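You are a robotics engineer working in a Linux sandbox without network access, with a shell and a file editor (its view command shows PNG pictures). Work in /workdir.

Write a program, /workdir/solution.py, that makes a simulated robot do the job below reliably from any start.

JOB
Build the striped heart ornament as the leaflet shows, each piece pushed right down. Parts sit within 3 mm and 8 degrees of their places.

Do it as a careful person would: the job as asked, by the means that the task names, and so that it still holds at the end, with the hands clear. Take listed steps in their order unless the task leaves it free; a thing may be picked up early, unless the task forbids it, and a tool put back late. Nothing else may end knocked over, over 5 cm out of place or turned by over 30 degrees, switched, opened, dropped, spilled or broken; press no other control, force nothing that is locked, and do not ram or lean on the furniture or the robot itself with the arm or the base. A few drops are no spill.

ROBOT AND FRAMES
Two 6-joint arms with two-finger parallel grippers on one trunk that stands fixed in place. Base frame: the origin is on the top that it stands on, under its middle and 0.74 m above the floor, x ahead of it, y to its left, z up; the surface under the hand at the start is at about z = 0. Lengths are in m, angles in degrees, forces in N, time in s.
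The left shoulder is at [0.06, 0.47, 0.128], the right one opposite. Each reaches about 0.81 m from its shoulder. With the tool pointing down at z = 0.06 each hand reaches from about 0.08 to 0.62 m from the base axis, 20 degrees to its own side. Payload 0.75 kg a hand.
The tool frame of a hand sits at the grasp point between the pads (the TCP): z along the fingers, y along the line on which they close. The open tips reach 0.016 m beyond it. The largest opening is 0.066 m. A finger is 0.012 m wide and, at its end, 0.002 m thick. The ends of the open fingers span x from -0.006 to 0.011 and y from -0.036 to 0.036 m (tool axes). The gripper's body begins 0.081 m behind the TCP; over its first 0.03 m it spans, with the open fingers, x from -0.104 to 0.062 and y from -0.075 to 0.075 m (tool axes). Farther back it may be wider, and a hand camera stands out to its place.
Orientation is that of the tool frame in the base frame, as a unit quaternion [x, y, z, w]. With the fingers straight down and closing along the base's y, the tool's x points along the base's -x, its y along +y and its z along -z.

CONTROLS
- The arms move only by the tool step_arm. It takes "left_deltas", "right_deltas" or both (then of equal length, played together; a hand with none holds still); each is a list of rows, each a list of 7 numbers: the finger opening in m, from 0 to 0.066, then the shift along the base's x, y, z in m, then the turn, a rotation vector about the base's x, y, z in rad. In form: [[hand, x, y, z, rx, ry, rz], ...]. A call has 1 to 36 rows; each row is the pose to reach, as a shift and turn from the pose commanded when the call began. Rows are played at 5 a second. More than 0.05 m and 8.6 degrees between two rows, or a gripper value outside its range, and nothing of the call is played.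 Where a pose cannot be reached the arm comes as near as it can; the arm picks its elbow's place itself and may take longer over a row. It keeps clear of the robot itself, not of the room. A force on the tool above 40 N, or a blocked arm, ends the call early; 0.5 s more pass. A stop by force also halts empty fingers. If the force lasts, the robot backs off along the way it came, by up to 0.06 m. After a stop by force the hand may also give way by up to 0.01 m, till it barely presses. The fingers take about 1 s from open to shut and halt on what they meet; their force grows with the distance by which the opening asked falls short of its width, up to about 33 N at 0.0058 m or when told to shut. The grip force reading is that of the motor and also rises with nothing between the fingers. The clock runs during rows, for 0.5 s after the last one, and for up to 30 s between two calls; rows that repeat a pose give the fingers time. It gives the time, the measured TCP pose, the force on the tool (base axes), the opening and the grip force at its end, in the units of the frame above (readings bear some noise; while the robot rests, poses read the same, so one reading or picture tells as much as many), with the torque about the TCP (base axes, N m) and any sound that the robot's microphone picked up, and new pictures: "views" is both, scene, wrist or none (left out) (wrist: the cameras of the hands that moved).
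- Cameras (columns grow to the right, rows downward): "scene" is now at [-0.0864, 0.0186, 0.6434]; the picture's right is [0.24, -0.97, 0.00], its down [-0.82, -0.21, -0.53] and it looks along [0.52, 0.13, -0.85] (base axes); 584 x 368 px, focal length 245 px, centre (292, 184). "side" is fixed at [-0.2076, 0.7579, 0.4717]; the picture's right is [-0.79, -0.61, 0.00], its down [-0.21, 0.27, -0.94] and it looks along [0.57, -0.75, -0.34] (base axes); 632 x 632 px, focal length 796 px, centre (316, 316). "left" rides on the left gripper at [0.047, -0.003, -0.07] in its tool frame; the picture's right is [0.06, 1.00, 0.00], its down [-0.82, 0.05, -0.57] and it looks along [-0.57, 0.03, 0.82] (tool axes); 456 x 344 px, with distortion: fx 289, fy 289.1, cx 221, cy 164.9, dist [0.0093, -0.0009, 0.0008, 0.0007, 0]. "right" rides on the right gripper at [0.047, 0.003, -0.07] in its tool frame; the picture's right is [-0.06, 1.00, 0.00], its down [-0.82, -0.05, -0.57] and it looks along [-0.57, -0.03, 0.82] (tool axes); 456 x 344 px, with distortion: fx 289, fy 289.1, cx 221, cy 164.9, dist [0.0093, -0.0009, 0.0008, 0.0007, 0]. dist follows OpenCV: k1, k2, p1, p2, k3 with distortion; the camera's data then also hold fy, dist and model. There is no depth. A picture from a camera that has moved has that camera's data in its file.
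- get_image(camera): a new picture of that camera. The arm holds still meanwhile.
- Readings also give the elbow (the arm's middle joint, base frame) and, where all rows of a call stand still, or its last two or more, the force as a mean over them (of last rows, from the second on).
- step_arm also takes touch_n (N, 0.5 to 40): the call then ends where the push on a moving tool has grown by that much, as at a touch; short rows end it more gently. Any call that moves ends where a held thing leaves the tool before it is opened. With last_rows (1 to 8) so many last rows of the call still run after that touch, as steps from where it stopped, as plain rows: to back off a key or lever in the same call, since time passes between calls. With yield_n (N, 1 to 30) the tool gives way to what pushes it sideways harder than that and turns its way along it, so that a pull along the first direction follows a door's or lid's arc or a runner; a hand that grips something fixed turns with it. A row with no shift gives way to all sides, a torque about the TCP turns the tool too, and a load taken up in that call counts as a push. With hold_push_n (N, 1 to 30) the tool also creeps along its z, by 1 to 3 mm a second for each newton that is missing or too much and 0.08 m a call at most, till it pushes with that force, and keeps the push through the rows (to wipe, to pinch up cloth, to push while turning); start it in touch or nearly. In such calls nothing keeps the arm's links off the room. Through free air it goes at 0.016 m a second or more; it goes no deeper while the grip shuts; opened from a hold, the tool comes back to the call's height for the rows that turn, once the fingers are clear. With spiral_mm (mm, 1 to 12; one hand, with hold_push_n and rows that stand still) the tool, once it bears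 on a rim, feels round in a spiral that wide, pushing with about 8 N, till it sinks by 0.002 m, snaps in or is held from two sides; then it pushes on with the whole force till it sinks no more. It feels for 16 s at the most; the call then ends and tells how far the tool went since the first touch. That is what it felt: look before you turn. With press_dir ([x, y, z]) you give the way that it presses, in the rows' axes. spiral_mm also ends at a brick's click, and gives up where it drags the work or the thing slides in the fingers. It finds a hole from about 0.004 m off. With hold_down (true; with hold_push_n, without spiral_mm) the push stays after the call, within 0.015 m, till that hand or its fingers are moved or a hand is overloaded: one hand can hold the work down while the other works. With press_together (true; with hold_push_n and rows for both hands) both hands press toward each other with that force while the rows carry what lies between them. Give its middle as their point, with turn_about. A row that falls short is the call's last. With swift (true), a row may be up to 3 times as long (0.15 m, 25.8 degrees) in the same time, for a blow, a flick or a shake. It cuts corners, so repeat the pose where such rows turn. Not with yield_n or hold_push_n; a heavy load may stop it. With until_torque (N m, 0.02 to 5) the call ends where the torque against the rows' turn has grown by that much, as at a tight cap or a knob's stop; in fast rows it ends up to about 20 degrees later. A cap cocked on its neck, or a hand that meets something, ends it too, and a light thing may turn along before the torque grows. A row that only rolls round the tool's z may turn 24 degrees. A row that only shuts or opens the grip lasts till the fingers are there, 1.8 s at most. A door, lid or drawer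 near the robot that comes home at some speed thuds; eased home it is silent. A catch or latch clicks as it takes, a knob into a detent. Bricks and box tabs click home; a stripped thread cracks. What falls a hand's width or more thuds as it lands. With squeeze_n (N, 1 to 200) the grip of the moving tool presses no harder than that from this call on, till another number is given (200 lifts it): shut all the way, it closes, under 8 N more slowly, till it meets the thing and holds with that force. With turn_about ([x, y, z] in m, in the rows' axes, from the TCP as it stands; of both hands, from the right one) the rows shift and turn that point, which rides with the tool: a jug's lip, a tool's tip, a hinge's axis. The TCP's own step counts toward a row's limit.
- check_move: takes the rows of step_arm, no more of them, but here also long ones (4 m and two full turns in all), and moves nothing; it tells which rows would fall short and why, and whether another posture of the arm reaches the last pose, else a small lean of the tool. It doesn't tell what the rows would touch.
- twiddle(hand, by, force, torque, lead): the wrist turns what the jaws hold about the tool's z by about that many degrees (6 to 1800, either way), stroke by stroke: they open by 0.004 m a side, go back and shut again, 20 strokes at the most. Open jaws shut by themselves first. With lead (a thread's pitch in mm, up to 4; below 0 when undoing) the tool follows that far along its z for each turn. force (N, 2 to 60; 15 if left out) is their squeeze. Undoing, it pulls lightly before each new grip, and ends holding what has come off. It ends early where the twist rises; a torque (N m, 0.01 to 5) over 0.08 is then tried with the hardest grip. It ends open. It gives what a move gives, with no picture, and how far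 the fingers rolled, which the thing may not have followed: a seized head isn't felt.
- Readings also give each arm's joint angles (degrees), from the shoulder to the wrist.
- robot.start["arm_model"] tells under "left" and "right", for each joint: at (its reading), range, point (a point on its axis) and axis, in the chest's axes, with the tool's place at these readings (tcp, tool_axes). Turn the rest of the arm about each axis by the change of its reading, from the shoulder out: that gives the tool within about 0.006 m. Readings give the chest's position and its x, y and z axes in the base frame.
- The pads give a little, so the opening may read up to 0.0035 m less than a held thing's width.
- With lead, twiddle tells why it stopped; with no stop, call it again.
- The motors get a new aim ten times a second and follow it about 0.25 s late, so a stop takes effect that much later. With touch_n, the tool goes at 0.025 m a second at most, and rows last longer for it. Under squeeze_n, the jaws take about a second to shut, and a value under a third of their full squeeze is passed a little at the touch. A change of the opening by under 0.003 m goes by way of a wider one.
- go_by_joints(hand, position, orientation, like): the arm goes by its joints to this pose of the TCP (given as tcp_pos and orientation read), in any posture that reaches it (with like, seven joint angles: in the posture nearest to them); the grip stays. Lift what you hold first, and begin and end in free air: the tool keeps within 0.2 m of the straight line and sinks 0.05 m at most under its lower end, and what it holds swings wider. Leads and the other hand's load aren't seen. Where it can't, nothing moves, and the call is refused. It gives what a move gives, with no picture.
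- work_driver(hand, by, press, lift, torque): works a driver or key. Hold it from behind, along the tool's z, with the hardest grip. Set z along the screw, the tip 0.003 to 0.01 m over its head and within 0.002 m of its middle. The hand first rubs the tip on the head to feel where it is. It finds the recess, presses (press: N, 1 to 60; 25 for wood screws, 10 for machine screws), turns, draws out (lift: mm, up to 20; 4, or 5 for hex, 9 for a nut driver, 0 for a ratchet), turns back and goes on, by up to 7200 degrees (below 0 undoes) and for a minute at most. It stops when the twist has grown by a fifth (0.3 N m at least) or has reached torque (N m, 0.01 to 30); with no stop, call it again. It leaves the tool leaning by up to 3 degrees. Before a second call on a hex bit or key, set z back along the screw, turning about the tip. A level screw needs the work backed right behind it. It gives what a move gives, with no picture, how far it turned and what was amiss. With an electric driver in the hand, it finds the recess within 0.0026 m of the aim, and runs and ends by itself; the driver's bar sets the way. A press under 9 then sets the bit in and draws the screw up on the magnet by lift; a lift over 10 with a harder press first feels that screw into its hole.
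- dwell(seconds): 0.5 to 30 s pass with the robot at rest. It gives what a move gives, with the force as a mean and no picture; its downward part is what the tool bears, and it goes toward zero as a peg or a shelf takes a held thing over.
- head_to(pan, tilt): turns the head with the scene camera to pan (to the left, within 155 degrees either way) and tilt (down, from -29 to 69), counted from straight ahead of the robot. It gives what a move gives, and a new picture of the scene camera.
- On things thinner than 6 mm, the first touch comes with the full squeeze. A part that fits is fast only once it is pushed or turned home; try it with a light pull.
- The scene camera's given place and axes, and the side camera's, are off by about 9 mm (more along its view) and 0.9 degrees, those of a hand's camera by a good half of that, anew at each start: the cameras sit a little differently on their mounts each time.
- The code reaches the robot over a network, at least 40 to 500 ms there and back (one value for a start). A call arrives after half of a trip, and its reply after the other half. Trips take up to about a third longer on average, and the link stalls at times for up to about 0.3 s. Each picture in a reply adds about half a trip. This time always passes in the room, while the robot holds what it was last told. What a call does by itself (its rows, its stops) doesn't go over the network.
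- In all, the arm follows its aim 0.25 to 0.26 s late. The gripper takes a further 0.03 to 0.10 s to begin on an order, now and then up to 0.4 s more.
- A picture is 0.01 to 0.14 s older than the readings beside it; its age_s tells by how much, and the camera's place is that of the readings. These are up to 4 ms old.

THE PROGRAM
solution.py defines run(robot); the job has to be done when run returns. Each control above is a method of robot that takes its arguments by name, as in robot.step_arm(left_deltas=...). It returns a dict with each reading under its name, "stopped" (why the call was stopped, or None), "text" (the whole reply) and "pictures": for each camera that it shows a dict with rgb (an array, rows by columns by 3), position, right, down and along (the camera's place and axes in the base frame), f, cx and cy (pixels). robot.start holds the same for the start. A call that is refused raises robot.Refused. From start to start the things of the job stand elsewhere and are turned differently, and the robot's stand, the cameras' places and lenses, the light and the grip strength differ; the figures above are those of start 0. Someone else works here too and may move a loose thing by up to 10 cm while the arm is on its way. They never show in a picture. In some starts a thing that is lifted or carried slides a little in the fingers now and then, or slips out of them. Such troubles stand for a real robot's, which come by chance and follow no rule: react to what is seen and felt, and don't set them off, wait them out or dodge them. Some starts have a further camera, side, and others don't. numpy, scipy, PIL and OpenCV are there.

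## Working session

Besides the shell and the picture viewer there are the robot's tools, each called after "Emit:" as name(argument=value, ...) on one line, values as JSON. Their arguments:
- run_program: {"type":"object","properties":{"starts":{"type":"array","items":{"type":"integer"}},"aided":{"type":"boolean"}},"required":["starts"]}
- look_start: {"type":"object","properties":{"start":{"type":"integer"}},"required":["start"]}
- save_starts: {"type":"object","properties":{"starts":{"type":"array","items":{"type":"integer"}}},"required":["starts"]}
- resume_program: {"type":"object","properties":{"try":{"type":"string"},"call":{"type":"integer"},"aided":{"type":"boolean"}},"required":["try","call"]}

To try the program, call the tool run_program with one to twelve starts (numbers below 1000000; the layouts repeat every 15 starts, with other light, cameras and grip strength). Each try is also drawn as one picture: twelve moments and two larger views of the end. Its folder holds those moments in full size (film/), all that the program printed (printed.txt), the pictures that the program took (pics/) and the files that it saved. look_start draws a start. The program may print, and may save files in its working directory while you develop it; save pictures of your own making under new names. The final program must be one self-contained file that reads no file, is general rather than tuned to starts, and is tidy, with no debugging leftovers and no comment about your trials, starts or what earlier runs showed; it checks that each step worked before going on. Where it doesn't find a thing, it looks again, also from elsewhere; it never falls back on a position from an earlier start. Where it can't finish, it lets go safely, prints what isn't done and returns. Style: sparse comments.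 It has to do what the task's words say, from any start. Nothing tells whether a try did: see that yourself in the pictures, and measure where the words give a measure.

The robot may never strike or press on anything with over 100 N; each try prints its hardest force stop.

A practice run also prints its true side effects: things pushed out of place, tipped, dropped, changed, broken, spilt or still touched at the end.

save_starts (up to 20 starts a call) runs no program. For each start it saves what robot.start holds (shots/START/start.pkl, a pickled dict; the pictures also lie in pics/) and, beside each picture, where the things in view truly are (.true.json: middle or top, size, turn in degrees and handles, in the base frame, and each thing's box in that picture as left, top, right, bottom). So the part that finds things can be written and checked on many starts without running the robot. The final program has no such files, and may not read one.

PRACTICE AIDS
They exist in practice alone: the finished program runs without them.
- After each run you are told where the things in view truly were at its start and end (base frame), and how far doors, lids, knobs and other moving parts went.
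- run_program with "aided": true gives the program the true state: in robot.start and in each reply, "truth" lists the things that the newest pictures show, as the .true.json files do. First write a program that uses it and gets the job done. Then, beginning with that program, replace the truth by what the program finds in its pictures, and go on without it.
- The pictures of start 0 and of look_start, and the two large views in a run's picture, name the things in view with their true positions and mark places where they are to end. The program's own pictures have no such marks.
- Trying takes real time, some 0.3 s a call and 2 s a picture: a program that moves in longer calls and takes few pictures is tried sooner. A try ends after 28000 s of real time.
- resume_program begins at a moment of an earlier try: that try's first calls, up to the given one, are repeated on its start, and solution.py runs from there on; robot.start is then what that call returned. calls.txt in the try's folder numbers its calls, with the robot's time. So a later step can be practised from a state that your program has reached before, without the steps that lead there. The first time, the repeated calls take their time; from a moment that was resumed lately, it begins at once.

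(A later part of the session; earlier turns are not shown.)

View /workdir/runs/037_start124/film.png

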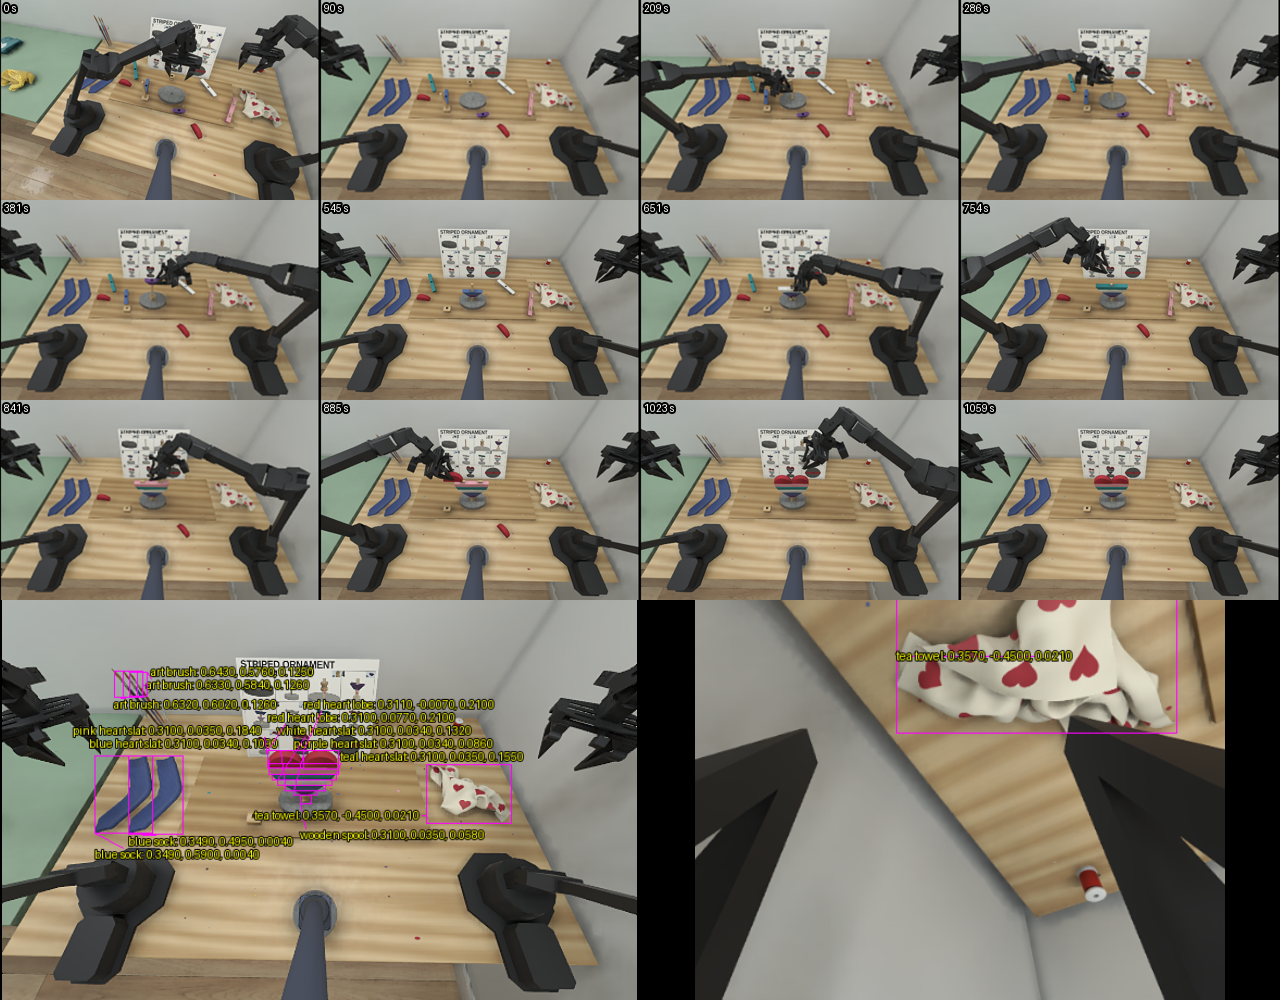

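Emit:
run_program(starts=[131,132,133,134,135,136,137,150])

```text
start 131: the program ran to its end; ended at 990 s after 358 calls; force stops 0; side effects: none; picture: runs/038_start131/film.png
truly, at the start (base frame, m): square dowel middle [0.255, 0.18, 0.09], turned -90.0 degrees; wooden spool middle [0.423, 0.122, 0.026], turned 53.0 degrees; purple heart slat middle [0.239, -0.188, 0.021], turned 40.0 degrees; blue heart slat middle [0.438, 0.306, 0.021], turned 89.0 degrees; white heart slat middle [0.464, -0.252, 0.021], turned -98.0 degrees; teal heart slat middle [0.236, 0.349, 0.021], turned 172.0 degrees; pink heart slat middle [0.432, -0.061, 0.027], turned -92.0 degrees; red heart lobe middle [0.236, 0.276, 0.029], turned 152.0 degrees; red heart lobe middle [0.181, 0.13, 0.026], turned 172.0 degrees; cast oval base middle [0.31, 0.035, 0.025], turned -90.0 degrees; heart project board middle [0.35, 0.035, 0.015], turned -90.0 degrees; tea towel middle [0.357, -0.45, 0.021], its own corners [[0.47, -0.361, 0.014], [0.467, -0.447, 0.01], [0.261, -0.543, 0.001], [0.388, -0.409, 0.046]], 21% lying open; striped ornament leaflet middle [0.596, 0.035, 0.133], turned -90.0 degrees; blue sock middle [0.349, 0.495, 0.004], its own corners (two of the hem, then the upper outer ends) [[0.208, 0.532, 0.005], [0.341, 0.429, 0.005], [0.501, 0.502, 0.006], [0.474, 0.552, 0.007]], the middle of its top edge [0.321, 0.5, 0.001], 100% lying open
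truly, at the end (base frame, m): square dowel middle [0.31, 0.035, 0.1], turned -90.0 degrees; wooden spool middle [0.31, 0.035, 0.058], turned 109.0 degrees; purple heart slat middle [0.31, 0.035, 0.086], turned -90.0 degrees; blue heart slat middle [0.31, 0.035, 0.109], turned -90.0 degrees; white heart slat middle [0.31, 0.035, 0.132], turned 90.0 degrees; teal heart slat middle [0.31, 0.035, 0.155], turned -90.0 degrees; pink heart slat middle [0.309, 0.036, 0.184], turned -90.0 degrees; red heart lobe middle [0.31, -0.007, 0.21], turned -90.0 degrees; red heart lobe middle [0.309, 0.078, 0.21], turned 90.0 degrees; tea towel middle [0.357, -0.45, 0.021], its own corners [[0.47, -0.361, 0.014], [0.467, -0.447, 0.01], [0.261, -0.543, 0.001], [0.388, -0.409, 0.046]], 21% lying open; blue sock middle [0.349, 0.495, 0.004], its own corners (two of the hem, then the upper outer ends) [[0.208, 0.532, 0.005], [0.341, 0.429, 0.005], [0.501, 0.502, 0.006], [0.474, 0.552, 0.007]], the middle of its top edge [0.321, 0.5, 0.001], 100% lying open; blue sock middle [0.349, 0.59, 0.004], its own corners (two of the hem, then the upper outer ends) [[0.208, 0.627, 0.005], [0.341, 0.524, 0.005], [0.501, 0.597, 0.006], [0.474, 0.647, 0.007]], the middle of its top edge [0.321, 0.595, 0.001], 100% lying open; art brush middle [0.633, 0.584, 0.126], turned -152.0 degrees; art brush middle [0.632, 0.602, 0.126], turned 160.0 degrees; art brush middle [0.643, 0.576, 0.125], turned -155.0 degrees; art brush middle [0.639, 0.611, 0.126], turned 128.0 degrees

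start 132: the program ran to its end; ended at 1249 s after 457 calls; force stops 0; side effects: none; picture: runs/038_start132/film.png
truly, at the start (base frame, m): square dowel middle [0.255, 0.18, 0.09], turned -90.0 degrees; wooden spool middle [0.212, -0.152, 0.026], turned -109.0 degrees; purple heart slat middle [0.17, 0.052, 0.011], turned -59.0 degrees; blue heart slat middle [0.334, 0.211, 0.021], turned -118.0 degrees; white heart slat middle [0.209, -0.257, 0.021], turned -106.0 degrees; teal heart slat middle [0.446, 0.156, 0.021], turned -109.0 degrees; pink heart slat middle [0.37, -0.205, 0.027], turned -93.0 degrees; red heart lobe middle [0.103, 0.033, 0.02], turned -1.0 degrees; red heart lobe middle [0.494, -0.238, 0.029], turned -2.0 degrees; cast oval base middle [0.31, 0.035, 0.025], turned -90.0 degrees; heart project board middle [0.35, 0.035, 0.015], turned -90.0 degrees; striped ornament leaflet middle [0.596, 0.035, 0.133], turned -90.0 degrees; tea towel middle [0.357, -0.45, 0.021], its own corners [[0.47, -0.361, 0.014], [0.467, -0.447, 0.01], [0.261, -0.543, 0.001], [0.388, -0.409, 0.046]], 21% lying open
truly, at the end (base frame, m): square dowel middle [0.31, 0.035, 0.1], turned 90.0 degrees; wooden spool middle [0.311, 0.034, 0.058], turned -155.0 degrees; purple heart slat middle [0.31, 0.035, 0.086], turned -90.0 degrees; blue heart slat middle [0.31, 0.035, 0.109], turned -90.0 degrees; white heart slat middle [0.309, 0.035, 0.132], turned 90.0 degrees; teal heart slat middle [0.31, 0.035, 0.155], turned 90.0 degrees; pink heart slat middle [0.31, 0.034, 0.184], turned 90.0 degrees; red heart lobe middle [0.31, 0.076, 0.21], turned 90.0 degrees; red heart lobe middle [0.31, -0.008, 0.21], turned 90.0 degrees; tea towel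 middle [0.357, -0.45, 0.021], its own corners [[0.47, -0.361, 0.014], [0.467, -0.447, 0.01], [0.261, -0.543, 0.001], [0.388, -0.409, 0.046]], 21% lying open; blue sock middle [0.349, 0.495, 0.004], its own corners (two of the hem, then the upper outer ends) [[0.208, 0.532, 0.005], [0.341, 0.429, 0.005], [0.501, 0.502, 0.006], [0.474, 0.552, 0.007]], the middle of its top edge [0.321, 0.5, 0.001], 100% lying open; blue sock middle [0.349, 0.59, 0.004], its own corners (two of the hem, then the upper outer ends) [[0.208, 0.627, 0.005], [0.341, 0.524, 0.005], [0.501, 0.597, 0.006], [0.474, 0.647, 0.007]], the middle of its top edge [0.321, 0.595, 0.001], 100% lying open; art brush middle [0.633, 0.584, 0.126], turned -152.0 degrees; art brush middle [0.632, 0.602, 0.126], turned 160.0 degrees; art brush middle [0.643, 0.576, 0.125], turned -155.0 degrees; art brush middle [0.639, 0.611, 0.126], turned 128.0 degrees

start 133: the program ran to its end; ended at 1046 s after 421 calls; force stops 0; side effects: none; picture: runs/038_start133/film.png
truly, at the start (base frame, m): square dowel middle [0.255, 0.18, 0.09], turned -90.0 degrees; wooden spool middle [0.437, 0.087, 0.026], turned 26.0 degrees; purple heart slat middle [0.274, -0.285, 0.021], turned -4.0 degrees; blue heart slat middle [0.233, 0.374, 0.021], turned 34.0 degrees; white heart slat middle [0.44, -0.2, 0.021], turned -87.0 degrees; teal heart slat middle [0.425, 0.288, 0.021], turned -98.0 degrees; pink heart slat middle [0.37, -0.205, 0.027], turned -93.0 degrees; red heart lobe middle [0.481, 0.316, 0.029], turned -93.0 degrees; red heart lobe middle [0.309, 0.192, 0.029], turned 125.0 degrees; cast oval base middle [0.31, 0.035, 0.025], turned -90.0 degrees; heart project board middle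 [0.35, 0.035, 0.015], turned -90.0 degrees; striped ornament leaflet middle [0.596, 0.035, 0.133], turned -90.0 degrees; tea towel middle [0.357, -0.45, 0.021], its own corners [[0.471, -0.361, 0.014], [0.468, -0.447, 0.01], [0.261, -0.543, 0.001], [0.388, -0.409, 0.046]], 21% lying open; blue sock middle [0.349, 0.495, 0.004], its own corners (two of the hem, then the upper outer ends) [[0.208, 0.533, 0.005], [0.341, 0.43, 0.005], [0.501, 0.502, 0.006], [0.474, 0.552, 0.007]], the middle of its top edge [0.32, 0.5, 0.001], 100% lying open
truly, at the end (base frame, m): square dowel middle [0.31, 0.036, 0.1], turned 0.0 degrees; wooden spool middle [0.31, 0.036, 0.058], turned -66.0 degrees; purple heart slat middle [0.31, 0.036, 0.086], turned 90.0 degrees; blue heart slat middle [0.309, 0.036, 0.109], turned 90.0 degrees; white heart slat middle [0.309, 0.036, 0.132], turned 90.0 degrees; teal heart slat middle [0.309, 0.037, 0.155], turned 89.0 degrees; pink heart slat middle [0.309, 0.036, 0.184], turned 90.0 degrees; red heart lobe middle [0.309, -0.006, 0.21], turned 90.0 degrees; red heart lobe middle [0.309, 0.079, 0.21], turned 90.0 degrees; tea towel middle [0.357, -0.45, 0.021], its own corners [[0.471, -0.361, 0.014], [0.468, -0.447, 0.01], [0.261, -0.543, 0.001], [0.388, -0.409, 0.046]], 21% lying open; blue sock middle [0.349, 0.495, 0.004], its own corners (two of the hem, then the upper outer ends) [[0.208, 0.533, 0.005], [0.341, 0.43, 0.005], [0.501, 0.502, 0.006], [0.474, 0.552, 0.007]], the middle of its top edge [0.32, 0.5, 0.001], 100% lying open; blue sock middle [0.349, 0.59, 0.004], its own corners (two of the hem, then the upper outer ends) [[0.208, 0.628, 0.005], [0.341, 0.525, 0.005], [0.501, 0.597, 0.006], [0.474, 0.647, 0.007]], the middle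 of its top edge [0.32, 0.595, 0.001], 100% lying open; art brush middle [0.632, 0.584, 0.126], turned -152.0 degrees; art brush middle [0.632, 0.602, 0.126], turned 160.0 degrees; art brush middle [0.643, 0.577, 0.125], turned -155.0 degrees; art brush middle [0.639, 0.611, 0.126], turned 128.0 degrees
Setback: the second red lobe has shifted

start 134: the program ran to its end; ended at 1115 s after 450 calls; force stops 0; side effects: none; picture: runs/038_start134/film.png
truly, at the start (base frame, m): square dowel middle [0.255, 0.18, 0.09], turned -90.0 degrees; wooden spool middle [0.316, -0.274, 0.026], turned -113.0 degrees; purple heart slat middle [0.248, -0.226, 0.021], turned -116.0 degrees; blue heart slat middle [0.411, 0.269, 0.021], turned -74.0 degrees; white heart slat middle [0.461, -0.177, 0.021], turned -96.0 degrees; teal heart slat middle [0.208, 0.325, 0.021], turned 59.0 degrees; pink heart slat middle [0.28, -0.104, 0.027], turned -9.0 degrees; red heart lobe middle [0.207, 0.147, 0.029], turned -179.0 degrees; red heart lobe middle [0.451, 0.057, 0.029], turned -101.0 degrees; cast oval base middle [0.31, 0.035, 0.025], turned -90.0 degrees; heart project board middle [0.35, 0.035, 0.015], turned -90.0 degrees; tea towel middle [0.357, -0.45, 0.021], its own corners [[0.47, -0.361, 0.014], [0.467, -0.447, 0.01], [0.261, -0.543, 0.001], [0.388, -0.409, 0.046]], 21% lying open; striped ornament leaflet middle [0.596, 0.035, 0.133], turned -90.0 degrees; blue sock middle [0.349, 0.495, 0.004], its own corners (two of the hem, then the upper outer ends) [[0.208, 0.532, 0.005], [0.341, 0.429, 0.005], [0.501, 0.502, 0.006], [0.474, 0.552, 0.007]], the middle of its top edge [0.321, 0.5, 0.001], 100% lying open
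truly, at the end (base frame, m): square dowel middle [0.31, 0.035, 0.1], turned 0.0 degrees; wooden spool middle [0.31, 0.035, 0.058], turned -70.0 degrees; purple heart slat middle [0.31, 0.035, 0.086], turned 90.0 degrees; blue heart slat middle [0.31, 0.035, 0.109], turned 91.0 degrees; white heart slat middle [0.31, 0.035, 0.132], turned -89.0 degrees; teal heart slat middle [0.31, 0.035, 0.155], turned -90.0 degrees; pink heart slat middle [0.31, 0.035, 0.184], turned 90.0 degrees; red heart lobe middle [0.31, 0.077, 0.21], turned 90.0 degrees; red heart lobe middle [0.31, -0.007, 0.21], turned -90.0 degrees; tea towel middle [0.357, -0.45, 0.021], its own corners [[0.47, -0.361, 0.014], [0.467, -0.447, 0.01], [0.261, -0.543, 0.001], [0.388, -0.409, 0.046]], 21% lying open; blue sock middle [0.349, 0.495, 0.004], its own corners (two of the hem, then the upper outer ends) [[0.208, 0.532, 0.005], [0.341, 0.429, 0.005], [0.501, 0.502, 0.006], [0.474, 0.552, 0.007]], the middle of its top edge [0.321, 0.5, 0.001], 100% lying open; blue sock middle [0.349, 0.59, 0.004], its own corners (two of the hem, then the upper outer ends) [[0.208, 0.627, 0.005], [0.341, 0.524, 0.005], [0.501, 0.597, 0.006], [0.474, 0.647, 0.007]], the middle of its top edge [0.321, 0.595, 0.001], 100% lying open; art brush middle [0.633, 0.584, 0.126], turned -152.0 degrees; art brush middle [0.632, 0.602, 0.126], turned 160.0 degrees; art brush middle [0.643, 0.576, 0.125], turned -155.0 degrees; art brush middle [0.639, 0.611, 0.126], turned 128.0 degrees
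Setback: the purple slat is not where it was

start 135: the program ran to its end; ended at 970 s after 415 calls; force stops 0; side effects: none; picture: runs/038_start135/film.png
truly, at the start (base frame, m): square dowel middle [0.255, 0.18, 0.09], turned -90.0 degrees; wooden spool middle [0.085, -0.046, 0.017], turned 167.0 degrees; purple heart slat middle [0.427, -0.118, 0.021], turned 85.0 degrees; blue heart slat middle [0.446, 0.345, 0.021], turned -148.0 degrees; white heart slat middle [0.56, -0.259, 0.012], turned 152.0 degrees; teal heart slat middle [0.188, 0.229, 0.018], turned -75.0 degrees; pink heart slat middle [0.228, -0.293, 0.027], turned -15.0 degrees; red heart lobe middle [0.31, 0.256, 0.029], turned 155.0 degrees; red heart lobe middle [0.203, 0.062, 0.029], turned 61.0 degrees; cast oval base middle [0.31, 0.035, 0.025], turned -90.0 degrees; heart project board middle [0.35, 0.035, 0.015], turned -90.0 degrees; striped ornament leaflet middle [0.596, 0.035, 0.133], turned -90.0 degrees; tea towel middle [0.357, -0.45, 0.021], its own corners [[0.47, -0.361, 0.014], [0.467, -0.447, 0.01], [0.261, -0.543, 0.001], [0.388, -0.409, 0.046]], 21% lying open
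truly, at the end (base frame, m): square dowel middle [0.31, 0.036, 0.1], turned 0.0 degrees; wooden spool middle [0.31, 0.035, 0.058], turned -157.0 degrees; purple heart slat middle [0.31, 0.036, 0.086], turned 90.0 degrees; blue heart slat middle [0.31, 0.036, 0.109], turned -90.0 degrees; white heart slat middle [0.31, 0.036, 0.132], turned -90.0 degrees; teal heart slat middle [0.31, 0.036, 0.155], turned 90.0 degrees; pink heart slat middle [0.31, 0.036, 0.184], turned 90.0 degrees; red heart lobe middle [0.31, -0.007, 0.21], turned -90.0 degrees; red heart lobe middle [0.309, 0.078, 0.21], turned -89.0 degrees; tea towel middle [0.357, -0.45, 0.021], its own corners [[0.47, -0.361, 0.014], [0.467, -0.447, 0.01], [0.261, -0.543, 0.001], [0.388, -0.409, 0.046]], 21% lying open; blue sock middle [0.349, 0.495, 0.004], its own corners (two of the hem, then the upper outer ends) [[0.208, 0.532, 0.005], [0.341, 0.429, 0.005], [0.501, 0.502, 0.006], [0.474, 0.552, 0.007]], the middle of its top edge [0.321, 0.5, 0.001], 100% lying open; blue sock middle [0.349, 0.59, 0.004], its own corners (two of the hem, then the upper outer ends) [[0.208, 0.627, 0.005], [0.341, 0.524, 0.005], [0.501, 0.597, 0.006], [0.474, 0.647, 0.007]], the middle of its top edge [0.321, 0.595, 0.001], 100% lying open; art brush middle [0.633, 0.584, 0.126], turned -152.0 degrees; art brush middle [0.632, 0.602, 0.126], turned 160.0 degrees; art brush middle [0.643, 0.576, 0.125], turned -155.0 degrees; art brush middle [0.639, 0.611, 0.126], turned 128.0 degrees

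start 136: the program ran to its end; ended at 901 s after 406 calls; force stops 0; side effects: none; picture: runs/038_start136/film.png
truly, at the start (base frame, m): square dowel middle [0.255, 0.18, 0.09], turned -90.0 degrees; wooden spool middle [0.294, -0.135, 0.026], turned -70.0 degrees; purple heart slat middle [0.277, -0.303, 0.021], turned -167.0 degrees; blue heart slat middle [0.377, 0.303, 0.021], turned -89.0 degrees; white heart slat middle [0.44, -0.2, 0.021], turned -87.0 degrees; teal heart slat middle [0.216, 0.285, 0.021], turned 113.0 degrees; pink heart slat middle [0.37, -0.259, 0.027], turned -101.0 degrees; red heart lobe middle [0.447, 0.263, 0.029], turned 127.0 degrees; red heart lobe middle [0.431, 0.019, 0.029], turned 125.0 degrees; cast oval base middle [0.31, 0.035, 0.025], turned -90.0 degrees; heart project board middle [0.35, 0.035, 0.015], turned -90.0 degrees; striped ornament leaflet middle [0.596, 0.035, 0.133], turned -90.0 degrees; tea towel middle [0.357, -0.45, 0.021], its own corners [[0.471, -0.361, 0.014], [0.468, -0.447, 0.01], [0.261, -0.543, 0.001], [0.388, -0.409, 0.046]], 21% lying open
truly, at the end (base frame, m): square dowel middle [0.311, 0.035, 0.1], turned 90.0 degrees; wooden spool middle [0.31, 0.035, 0.058], turned -40.0 degrees; purple heart slat middle [0.31, 0.035, 0.086], turned -90.0 degrees; blue heart slat middle [0.31, 0.035, 0.109], turned -90.0 degrees; white heart slat middle [0.31, 0.035, 0.132], turned -90.0 degrees; teal heart slat middle [0.311, 0.035, 0.155], turned -90.0 degrees; pink heart slat middle [0.311, 0.036, 0.184], turned 90.0 degrees; red heart lobe middle [0.31, -0.007, 0.21], turned 90.0 degrees; red heart lobe middle [0.311, 0.078, 0.21], turned 90.0 degrees; tea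 towel middle [0.357, -0.45, 0.021], its own corners [[0.471, -0.361, 0.014], [0.468, -0.447, 0.01], [0.261, -0.543, 0.001], [0.388, -0.409, 0.046]], 21% lying open; blue sock middle [0.349, 0.495, 0.004], its own corners (two of the hem, then the upper outer ends) [[0.208, 0.533, 0.005], [0.341, 0.43, 0.005], [0.501, 0.502, 0.006], [0.474, 0.552, 0.007]], the middle of its top edge [0.32, 0.5, 0.001], 100% lying open; blue sock middle [0.349, 0.59, 0.004], its own corners (two of the hem, then the upper outer ends) [[0.208, 0.628, 0.005], [0.341, 0.525, 0.005], [0.501, 0.597, 0.006], [0.474, 0.647, 0.007]], the middle of its top edge [0.32, 0.595, 0.001], 100% lying open; art brush middle [0.632, 0.584, 0.126], turned -152.0 degrees; art brush middle [0.632, 0.602, 0.126], turned 160.0 degrees; art brush middle [0.643, 0.577, 0.125], turned -155.0 degrees; art brush middle [0.639, 0.611, 0.126], turned 128.0 degrees

start 137: the program ran to its end; ended at 1233 s after 446 calls; force stops 0; side effects: none; picture: runs/038_start137/film.png
truly, at the start (base frame, m): square dowel middle [0.255, 0.18, 0.09], turned -90.0 degrees; wooden spool middle [0.317, -0.082, 0.026], turned 166.0 degrees; purple heart slat middle [0.237, -0.103, 0.021], turned -83.0 degrees; blue heart slat middle [0.287, 0.277, 0.021], turned -92.0 degrees; white heart slat middle [0.432, -0.137, 0.021], turned 92.0 degrees; teal heart slat middle [0.44, 0.255, 0.021], turned -88.0 degrees; pink heart slat middle [0.37, -0.205, 0.027], turned -93.0 degrees; red heart lobe middle [0.085, 0.189, 0.02], turned 38.0 degrees; red heart lobe middle [0.206, -0.255, 0.029], turned -61.0 degrees; cast oval base middle [0.31, 0.035, 0.025], turned -90.0 degrees; heart project board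 middle [0.35, 0.035, 0.015], turned -90.0 degrees; tea towel middle [0.357, -0.45, 0.021], its own corners [[0.47, -0.361, 0.014], [0.467, -0.447, 0.01], [0.261, -0.543, 0.001], [0.388, -0.409, 0.046]], 21% lying open; striped ornament leaflet middle [0.596, 0.035, 0.133], turned -90.0 degrees
truly, at the end (base frame, m): square dowel middle [0.31, 0.034, 0.1], turned -1.0 degrees; wooden spool middle [0.311, 0.034, 0.058], turned 67.0 degrees; purple heart slat middle [0.31, 0.034, 0.086], turned -91.0 degrees; blue heart slat middle [0.31, 0.034, 0.109], turned 89.0 degrees; white heart slat middle [0.31, 0.033, 0.132], turned 89.0 degrees; teal heart slat middle [0.31, 0.033, 0.155], turned 89.0 degrees; pink heart slat middle [0.31, 0.033, 0.184], turned 90.0 degrees; red heart lobe middle [0.31, 0.076, 0.21], turned 89.0 degrees; red heart lobe middle [0.309, -0.009, 0.21], turned 90.0 degrees; tea towel middle [0.357, -0.45, 0.021], its own corners [[0.47, -0.361, 0.014], [0.467, -0.447, 0.01], [0.261, -0.543, 0.001], [0.388, -0.409, 0.046]], 21% lying open; blue sock middle [0.349, 0.495, 0.004], its own corners (two of the hem, then the upper outer ends) [[0.208, 0.532, 0.005], [0.341, 0.429, 0.005], [0.501, 0.502, 0.006], [0.474, 0.552, 0.007]], the middle of its top edge [0.321, 0.5, 0.001], 100% lying open; blue sock middle [0.349, 0.59, 0.004], its own corners (two of the hem, then the upper outer ends) [[0.208, 0.627, 0.005], [0.341, 0.524, 0.005], [0.501, 0.597, 0.006], [0.474, 0.647, 0.007]], the middle of its top edge [0.321, 0.595, 0.001], 100% lying open; art brush middle [0.633, 0.584, 0.126], turned -152.0 degrees; art brush middle [0.632, 0.602, 0.126], turned 160.0 degrees; art brush middle [0.643, 0.576, 0.125], turned -155.0 degrees; art brush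 middle [0.639, 0.611, 0.126], turned 128.0 degrees

start 150: the program ran to its end; ended at 949 s after 410 calls; force stops 0; side effects: none; picture: runs/038_start150/film.png
truly, at the start (base frame, m): square dowel middle [0.255, 0.18, 0.09], turned -90.0 degrees; wooden spool middle [0.085, -0.046, 0.017], turned 167.0 degrees; purple heart slat middle [0.427, -0.118, 0.021], turned 85.0 degrees; blue heart slat middle [0.446, 0.345, 0.021], turned -148.0 degrees; white heart slat middle [0.56, -0.259, 0.012], turned 152.0 degrees; teal heart slat middle [0.188, 0.229, 0.018], turned -75.0 degrees; pink heart slat middle [0.228, -0.293, 0.027], turned -15.0 degrees; red heart lobe middle [0.31, 0.256, 0.029], turned 155.0 degrees; red heart lobe middle [0.203, 0.062, 0.029], turned 61.0 degrees; cast oval base middle [0.31, 0.035, 0.025], turned -90.0 degrees; tea towel middle [0.357, -0.45, 0.021], its own corners [[0.47, -0.361, 0.014], [0.467, -0.447, 0.01], [0.261, -0.543, 0.001], [0.388, -0.409, 0.046]], 21% lying open; heart project board middle [0.35, 0.035, 0.015], turned -90.0 degrees; striped ornament leaflet middle [0.596, 0.035, 0.133], turned -90.0 degrees; thread spool middle [0.66, -0.515, 0.022], turned 90.0 degrees
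truly, at the end (base frame, m): square dowel middle [0.31, 0.034, 0.1], turned 91.0 degrees; wooden spool middle [0.31, 0.035, 0.058], turned -25.0 degrees; purple heart slat middle [0.31, 0.034, 0.086], turned 91.0 degrees; blue heart slat middle [0.31, 0.034, 0.109], turned -89.0 degrees; white heart slat middle [0.31, 0.034, 0.132], turned -89.0 degrees; teal heart slat middle [0.31, 0.034, 0.155], turned 91.0 degrees; pink heart slat middle [0.31, 0.034, 0.184], turned 91.0 degrees; red heart lobe middle [0.309, 0.076, 0.21], turned -90.0 degrees; red heart lobe middle [0.311, -0.009, 0.21], turned -90.0 degrees; tea towel middle [0.357, -0.45, 0.021], its own corners [[0.47, -0.361, 0.014], [0.467, -0.447, 0.01], [0.261, -0.543, 0.001], [0.388, -0.409, 0.046]], 21% lying open; blue sock middle [0.349, 0.495, 0.004], its own corners (two of the hem, then the upper outer ends) [[0.208, 0.532, 0.005], [0.341, 0.429, 0.005], [0.501, 0.502, 0.006], [0.474, 0.552, 0.007]], the middle of its top edge [0.321, 0.5, 0.001], 100% lying open; blue sock middle [0.349, 0.59, 0.004], its own corners (two of the hem, then the upper outer ends) [[0.208, 0.627, 0.005], [0.341, 0.524, 0.005], [0.501, 0.597, 0.006], [0.474, 0.647, 0.007]], the middle of its top edge [0.321, 0.595, 0.001], 100% lying open; art brush middle [0.633, 0.584, 0.126], turned -152.0 degrees; art brush middle [0.632, 0.602, 0.126], turned 160.0 degrees; art brush middle [0.643, 0.576, 0.125], turned -155.0 degrees; tall glass middle [0.652, 0.594, 0.075], turned 110.0 degrees
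Setback: the purple slat is not where it was
```

View /workdir/runs/038_start133/film.png

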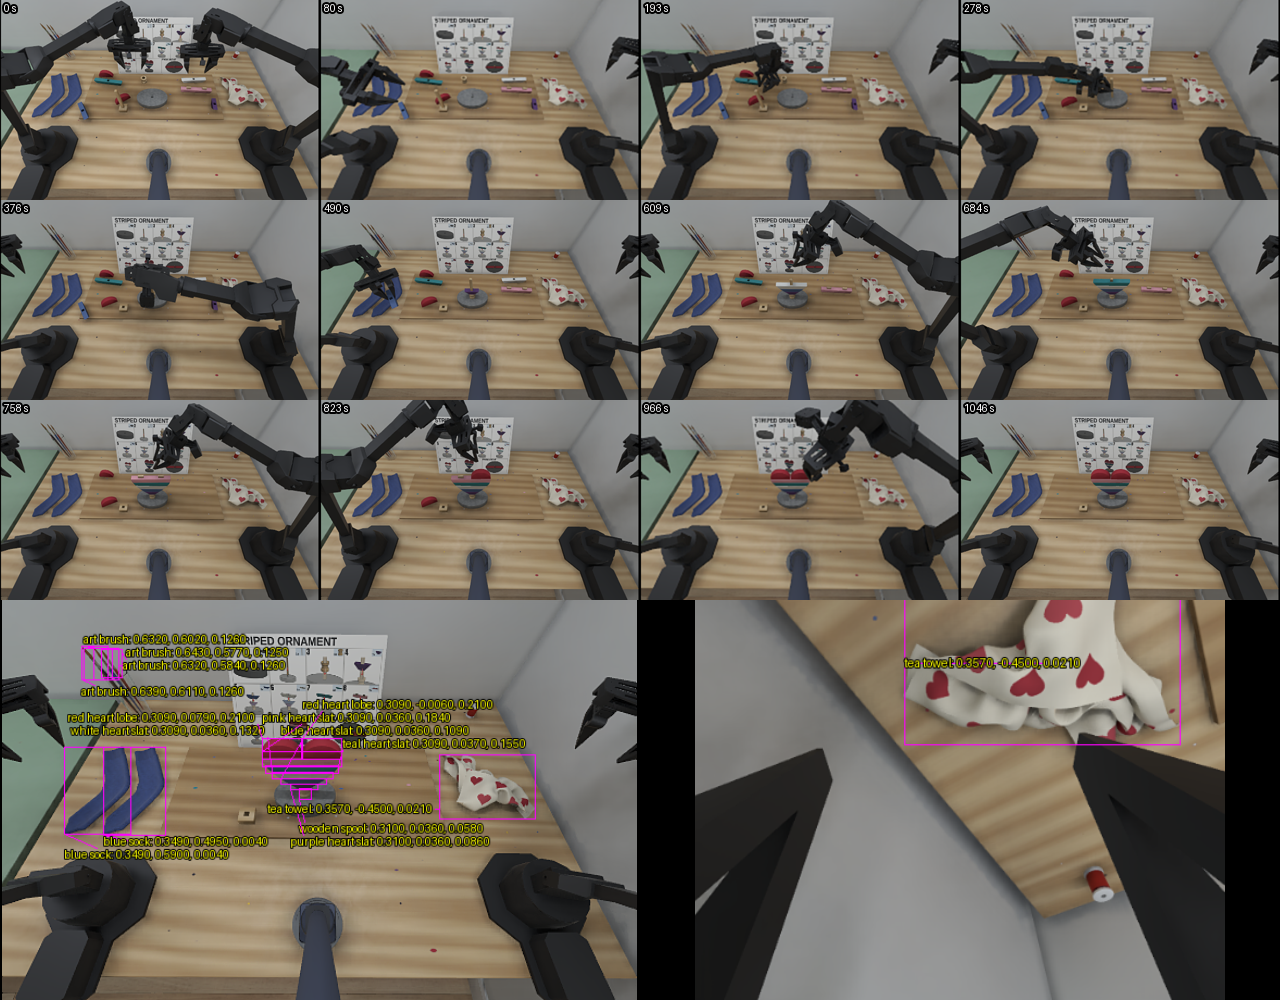

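```bash
cd /workdir; cmp solution.py dev/sol.py && echo same; wc -l solution.py; grep -n "#" solution.py | cut -c1-130; grep -c "truth\|DEV\|LOG" solution.py; grep -H "" runs/03[78]_*/printed.txt
```

```text
same
2155 solution.py
28:# ---------------------------------------------------------------- poses
101:# ---------------------------------------------------------------- shapes
295:# ---------------------------------------------------------------- arm geometry
400:# ---------------------------------------------------------------- pictures
402:# log(red / green) and log(blue / green) against the bench's wood, in the light and in the shade
654:# ---------------------------------------------------------------- estimate
656:ARM_SPREAD = np.r_[np.array([0.7, 0.7, 0.7, 2.5, 2.5, 2.5]) * DEG,      # joint zeros
657:                   np.array([0.01, 0.15, 0.2, 0.6, 0.6, 0.6]) * DEG,    # sag for each N m
658:                   np.array([0.01, 0.1, 0.1, 0.2, 0.2, 0.5]) * DEG,     # play
659:                   spread(8, 8, 5, 0.7, 0.7, 0.7)]                      # foot
709:                # a camera's place is read more finely than the tool's
1009:# ---------------------------------------------------------------- free room and routes
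1110:# ---------------------------------------------------------------- moving
1220:# ---------------------------------------------------------------- pieces and ways to hold them
1463:# ---------------------------------------------------------------- looking
1668:        # arms whose errors are not yet known keep farther from the leaflet
1773:# ---------------------------------------------------------------- building
1782:# seen from the robot's side, the top of the stack appears shifted against the base
1829:        # the fingers centre and square the piece
1972:        # a piece that binds far down stays on too: pulled back, it would take the dowel along
0
runs/037_start123/printed.txt:Setback: the blue slat is not where it was
runs/037_start124/printed.txt:Setback: the white slat has shifted
runs/037_start124/printed.txt:Setback: the white slat is not where it was
runs/037_start124/printed.txt:Setback: the white slat has shifted
runs/038_start133/printed.txt:Setback: the second red lobe has shifted
runs/038_start134/printed.txt:Setback: the purple slat is not where it was
runs/038_start150/printed.txt:Setback: the purple slat is not where it was
```

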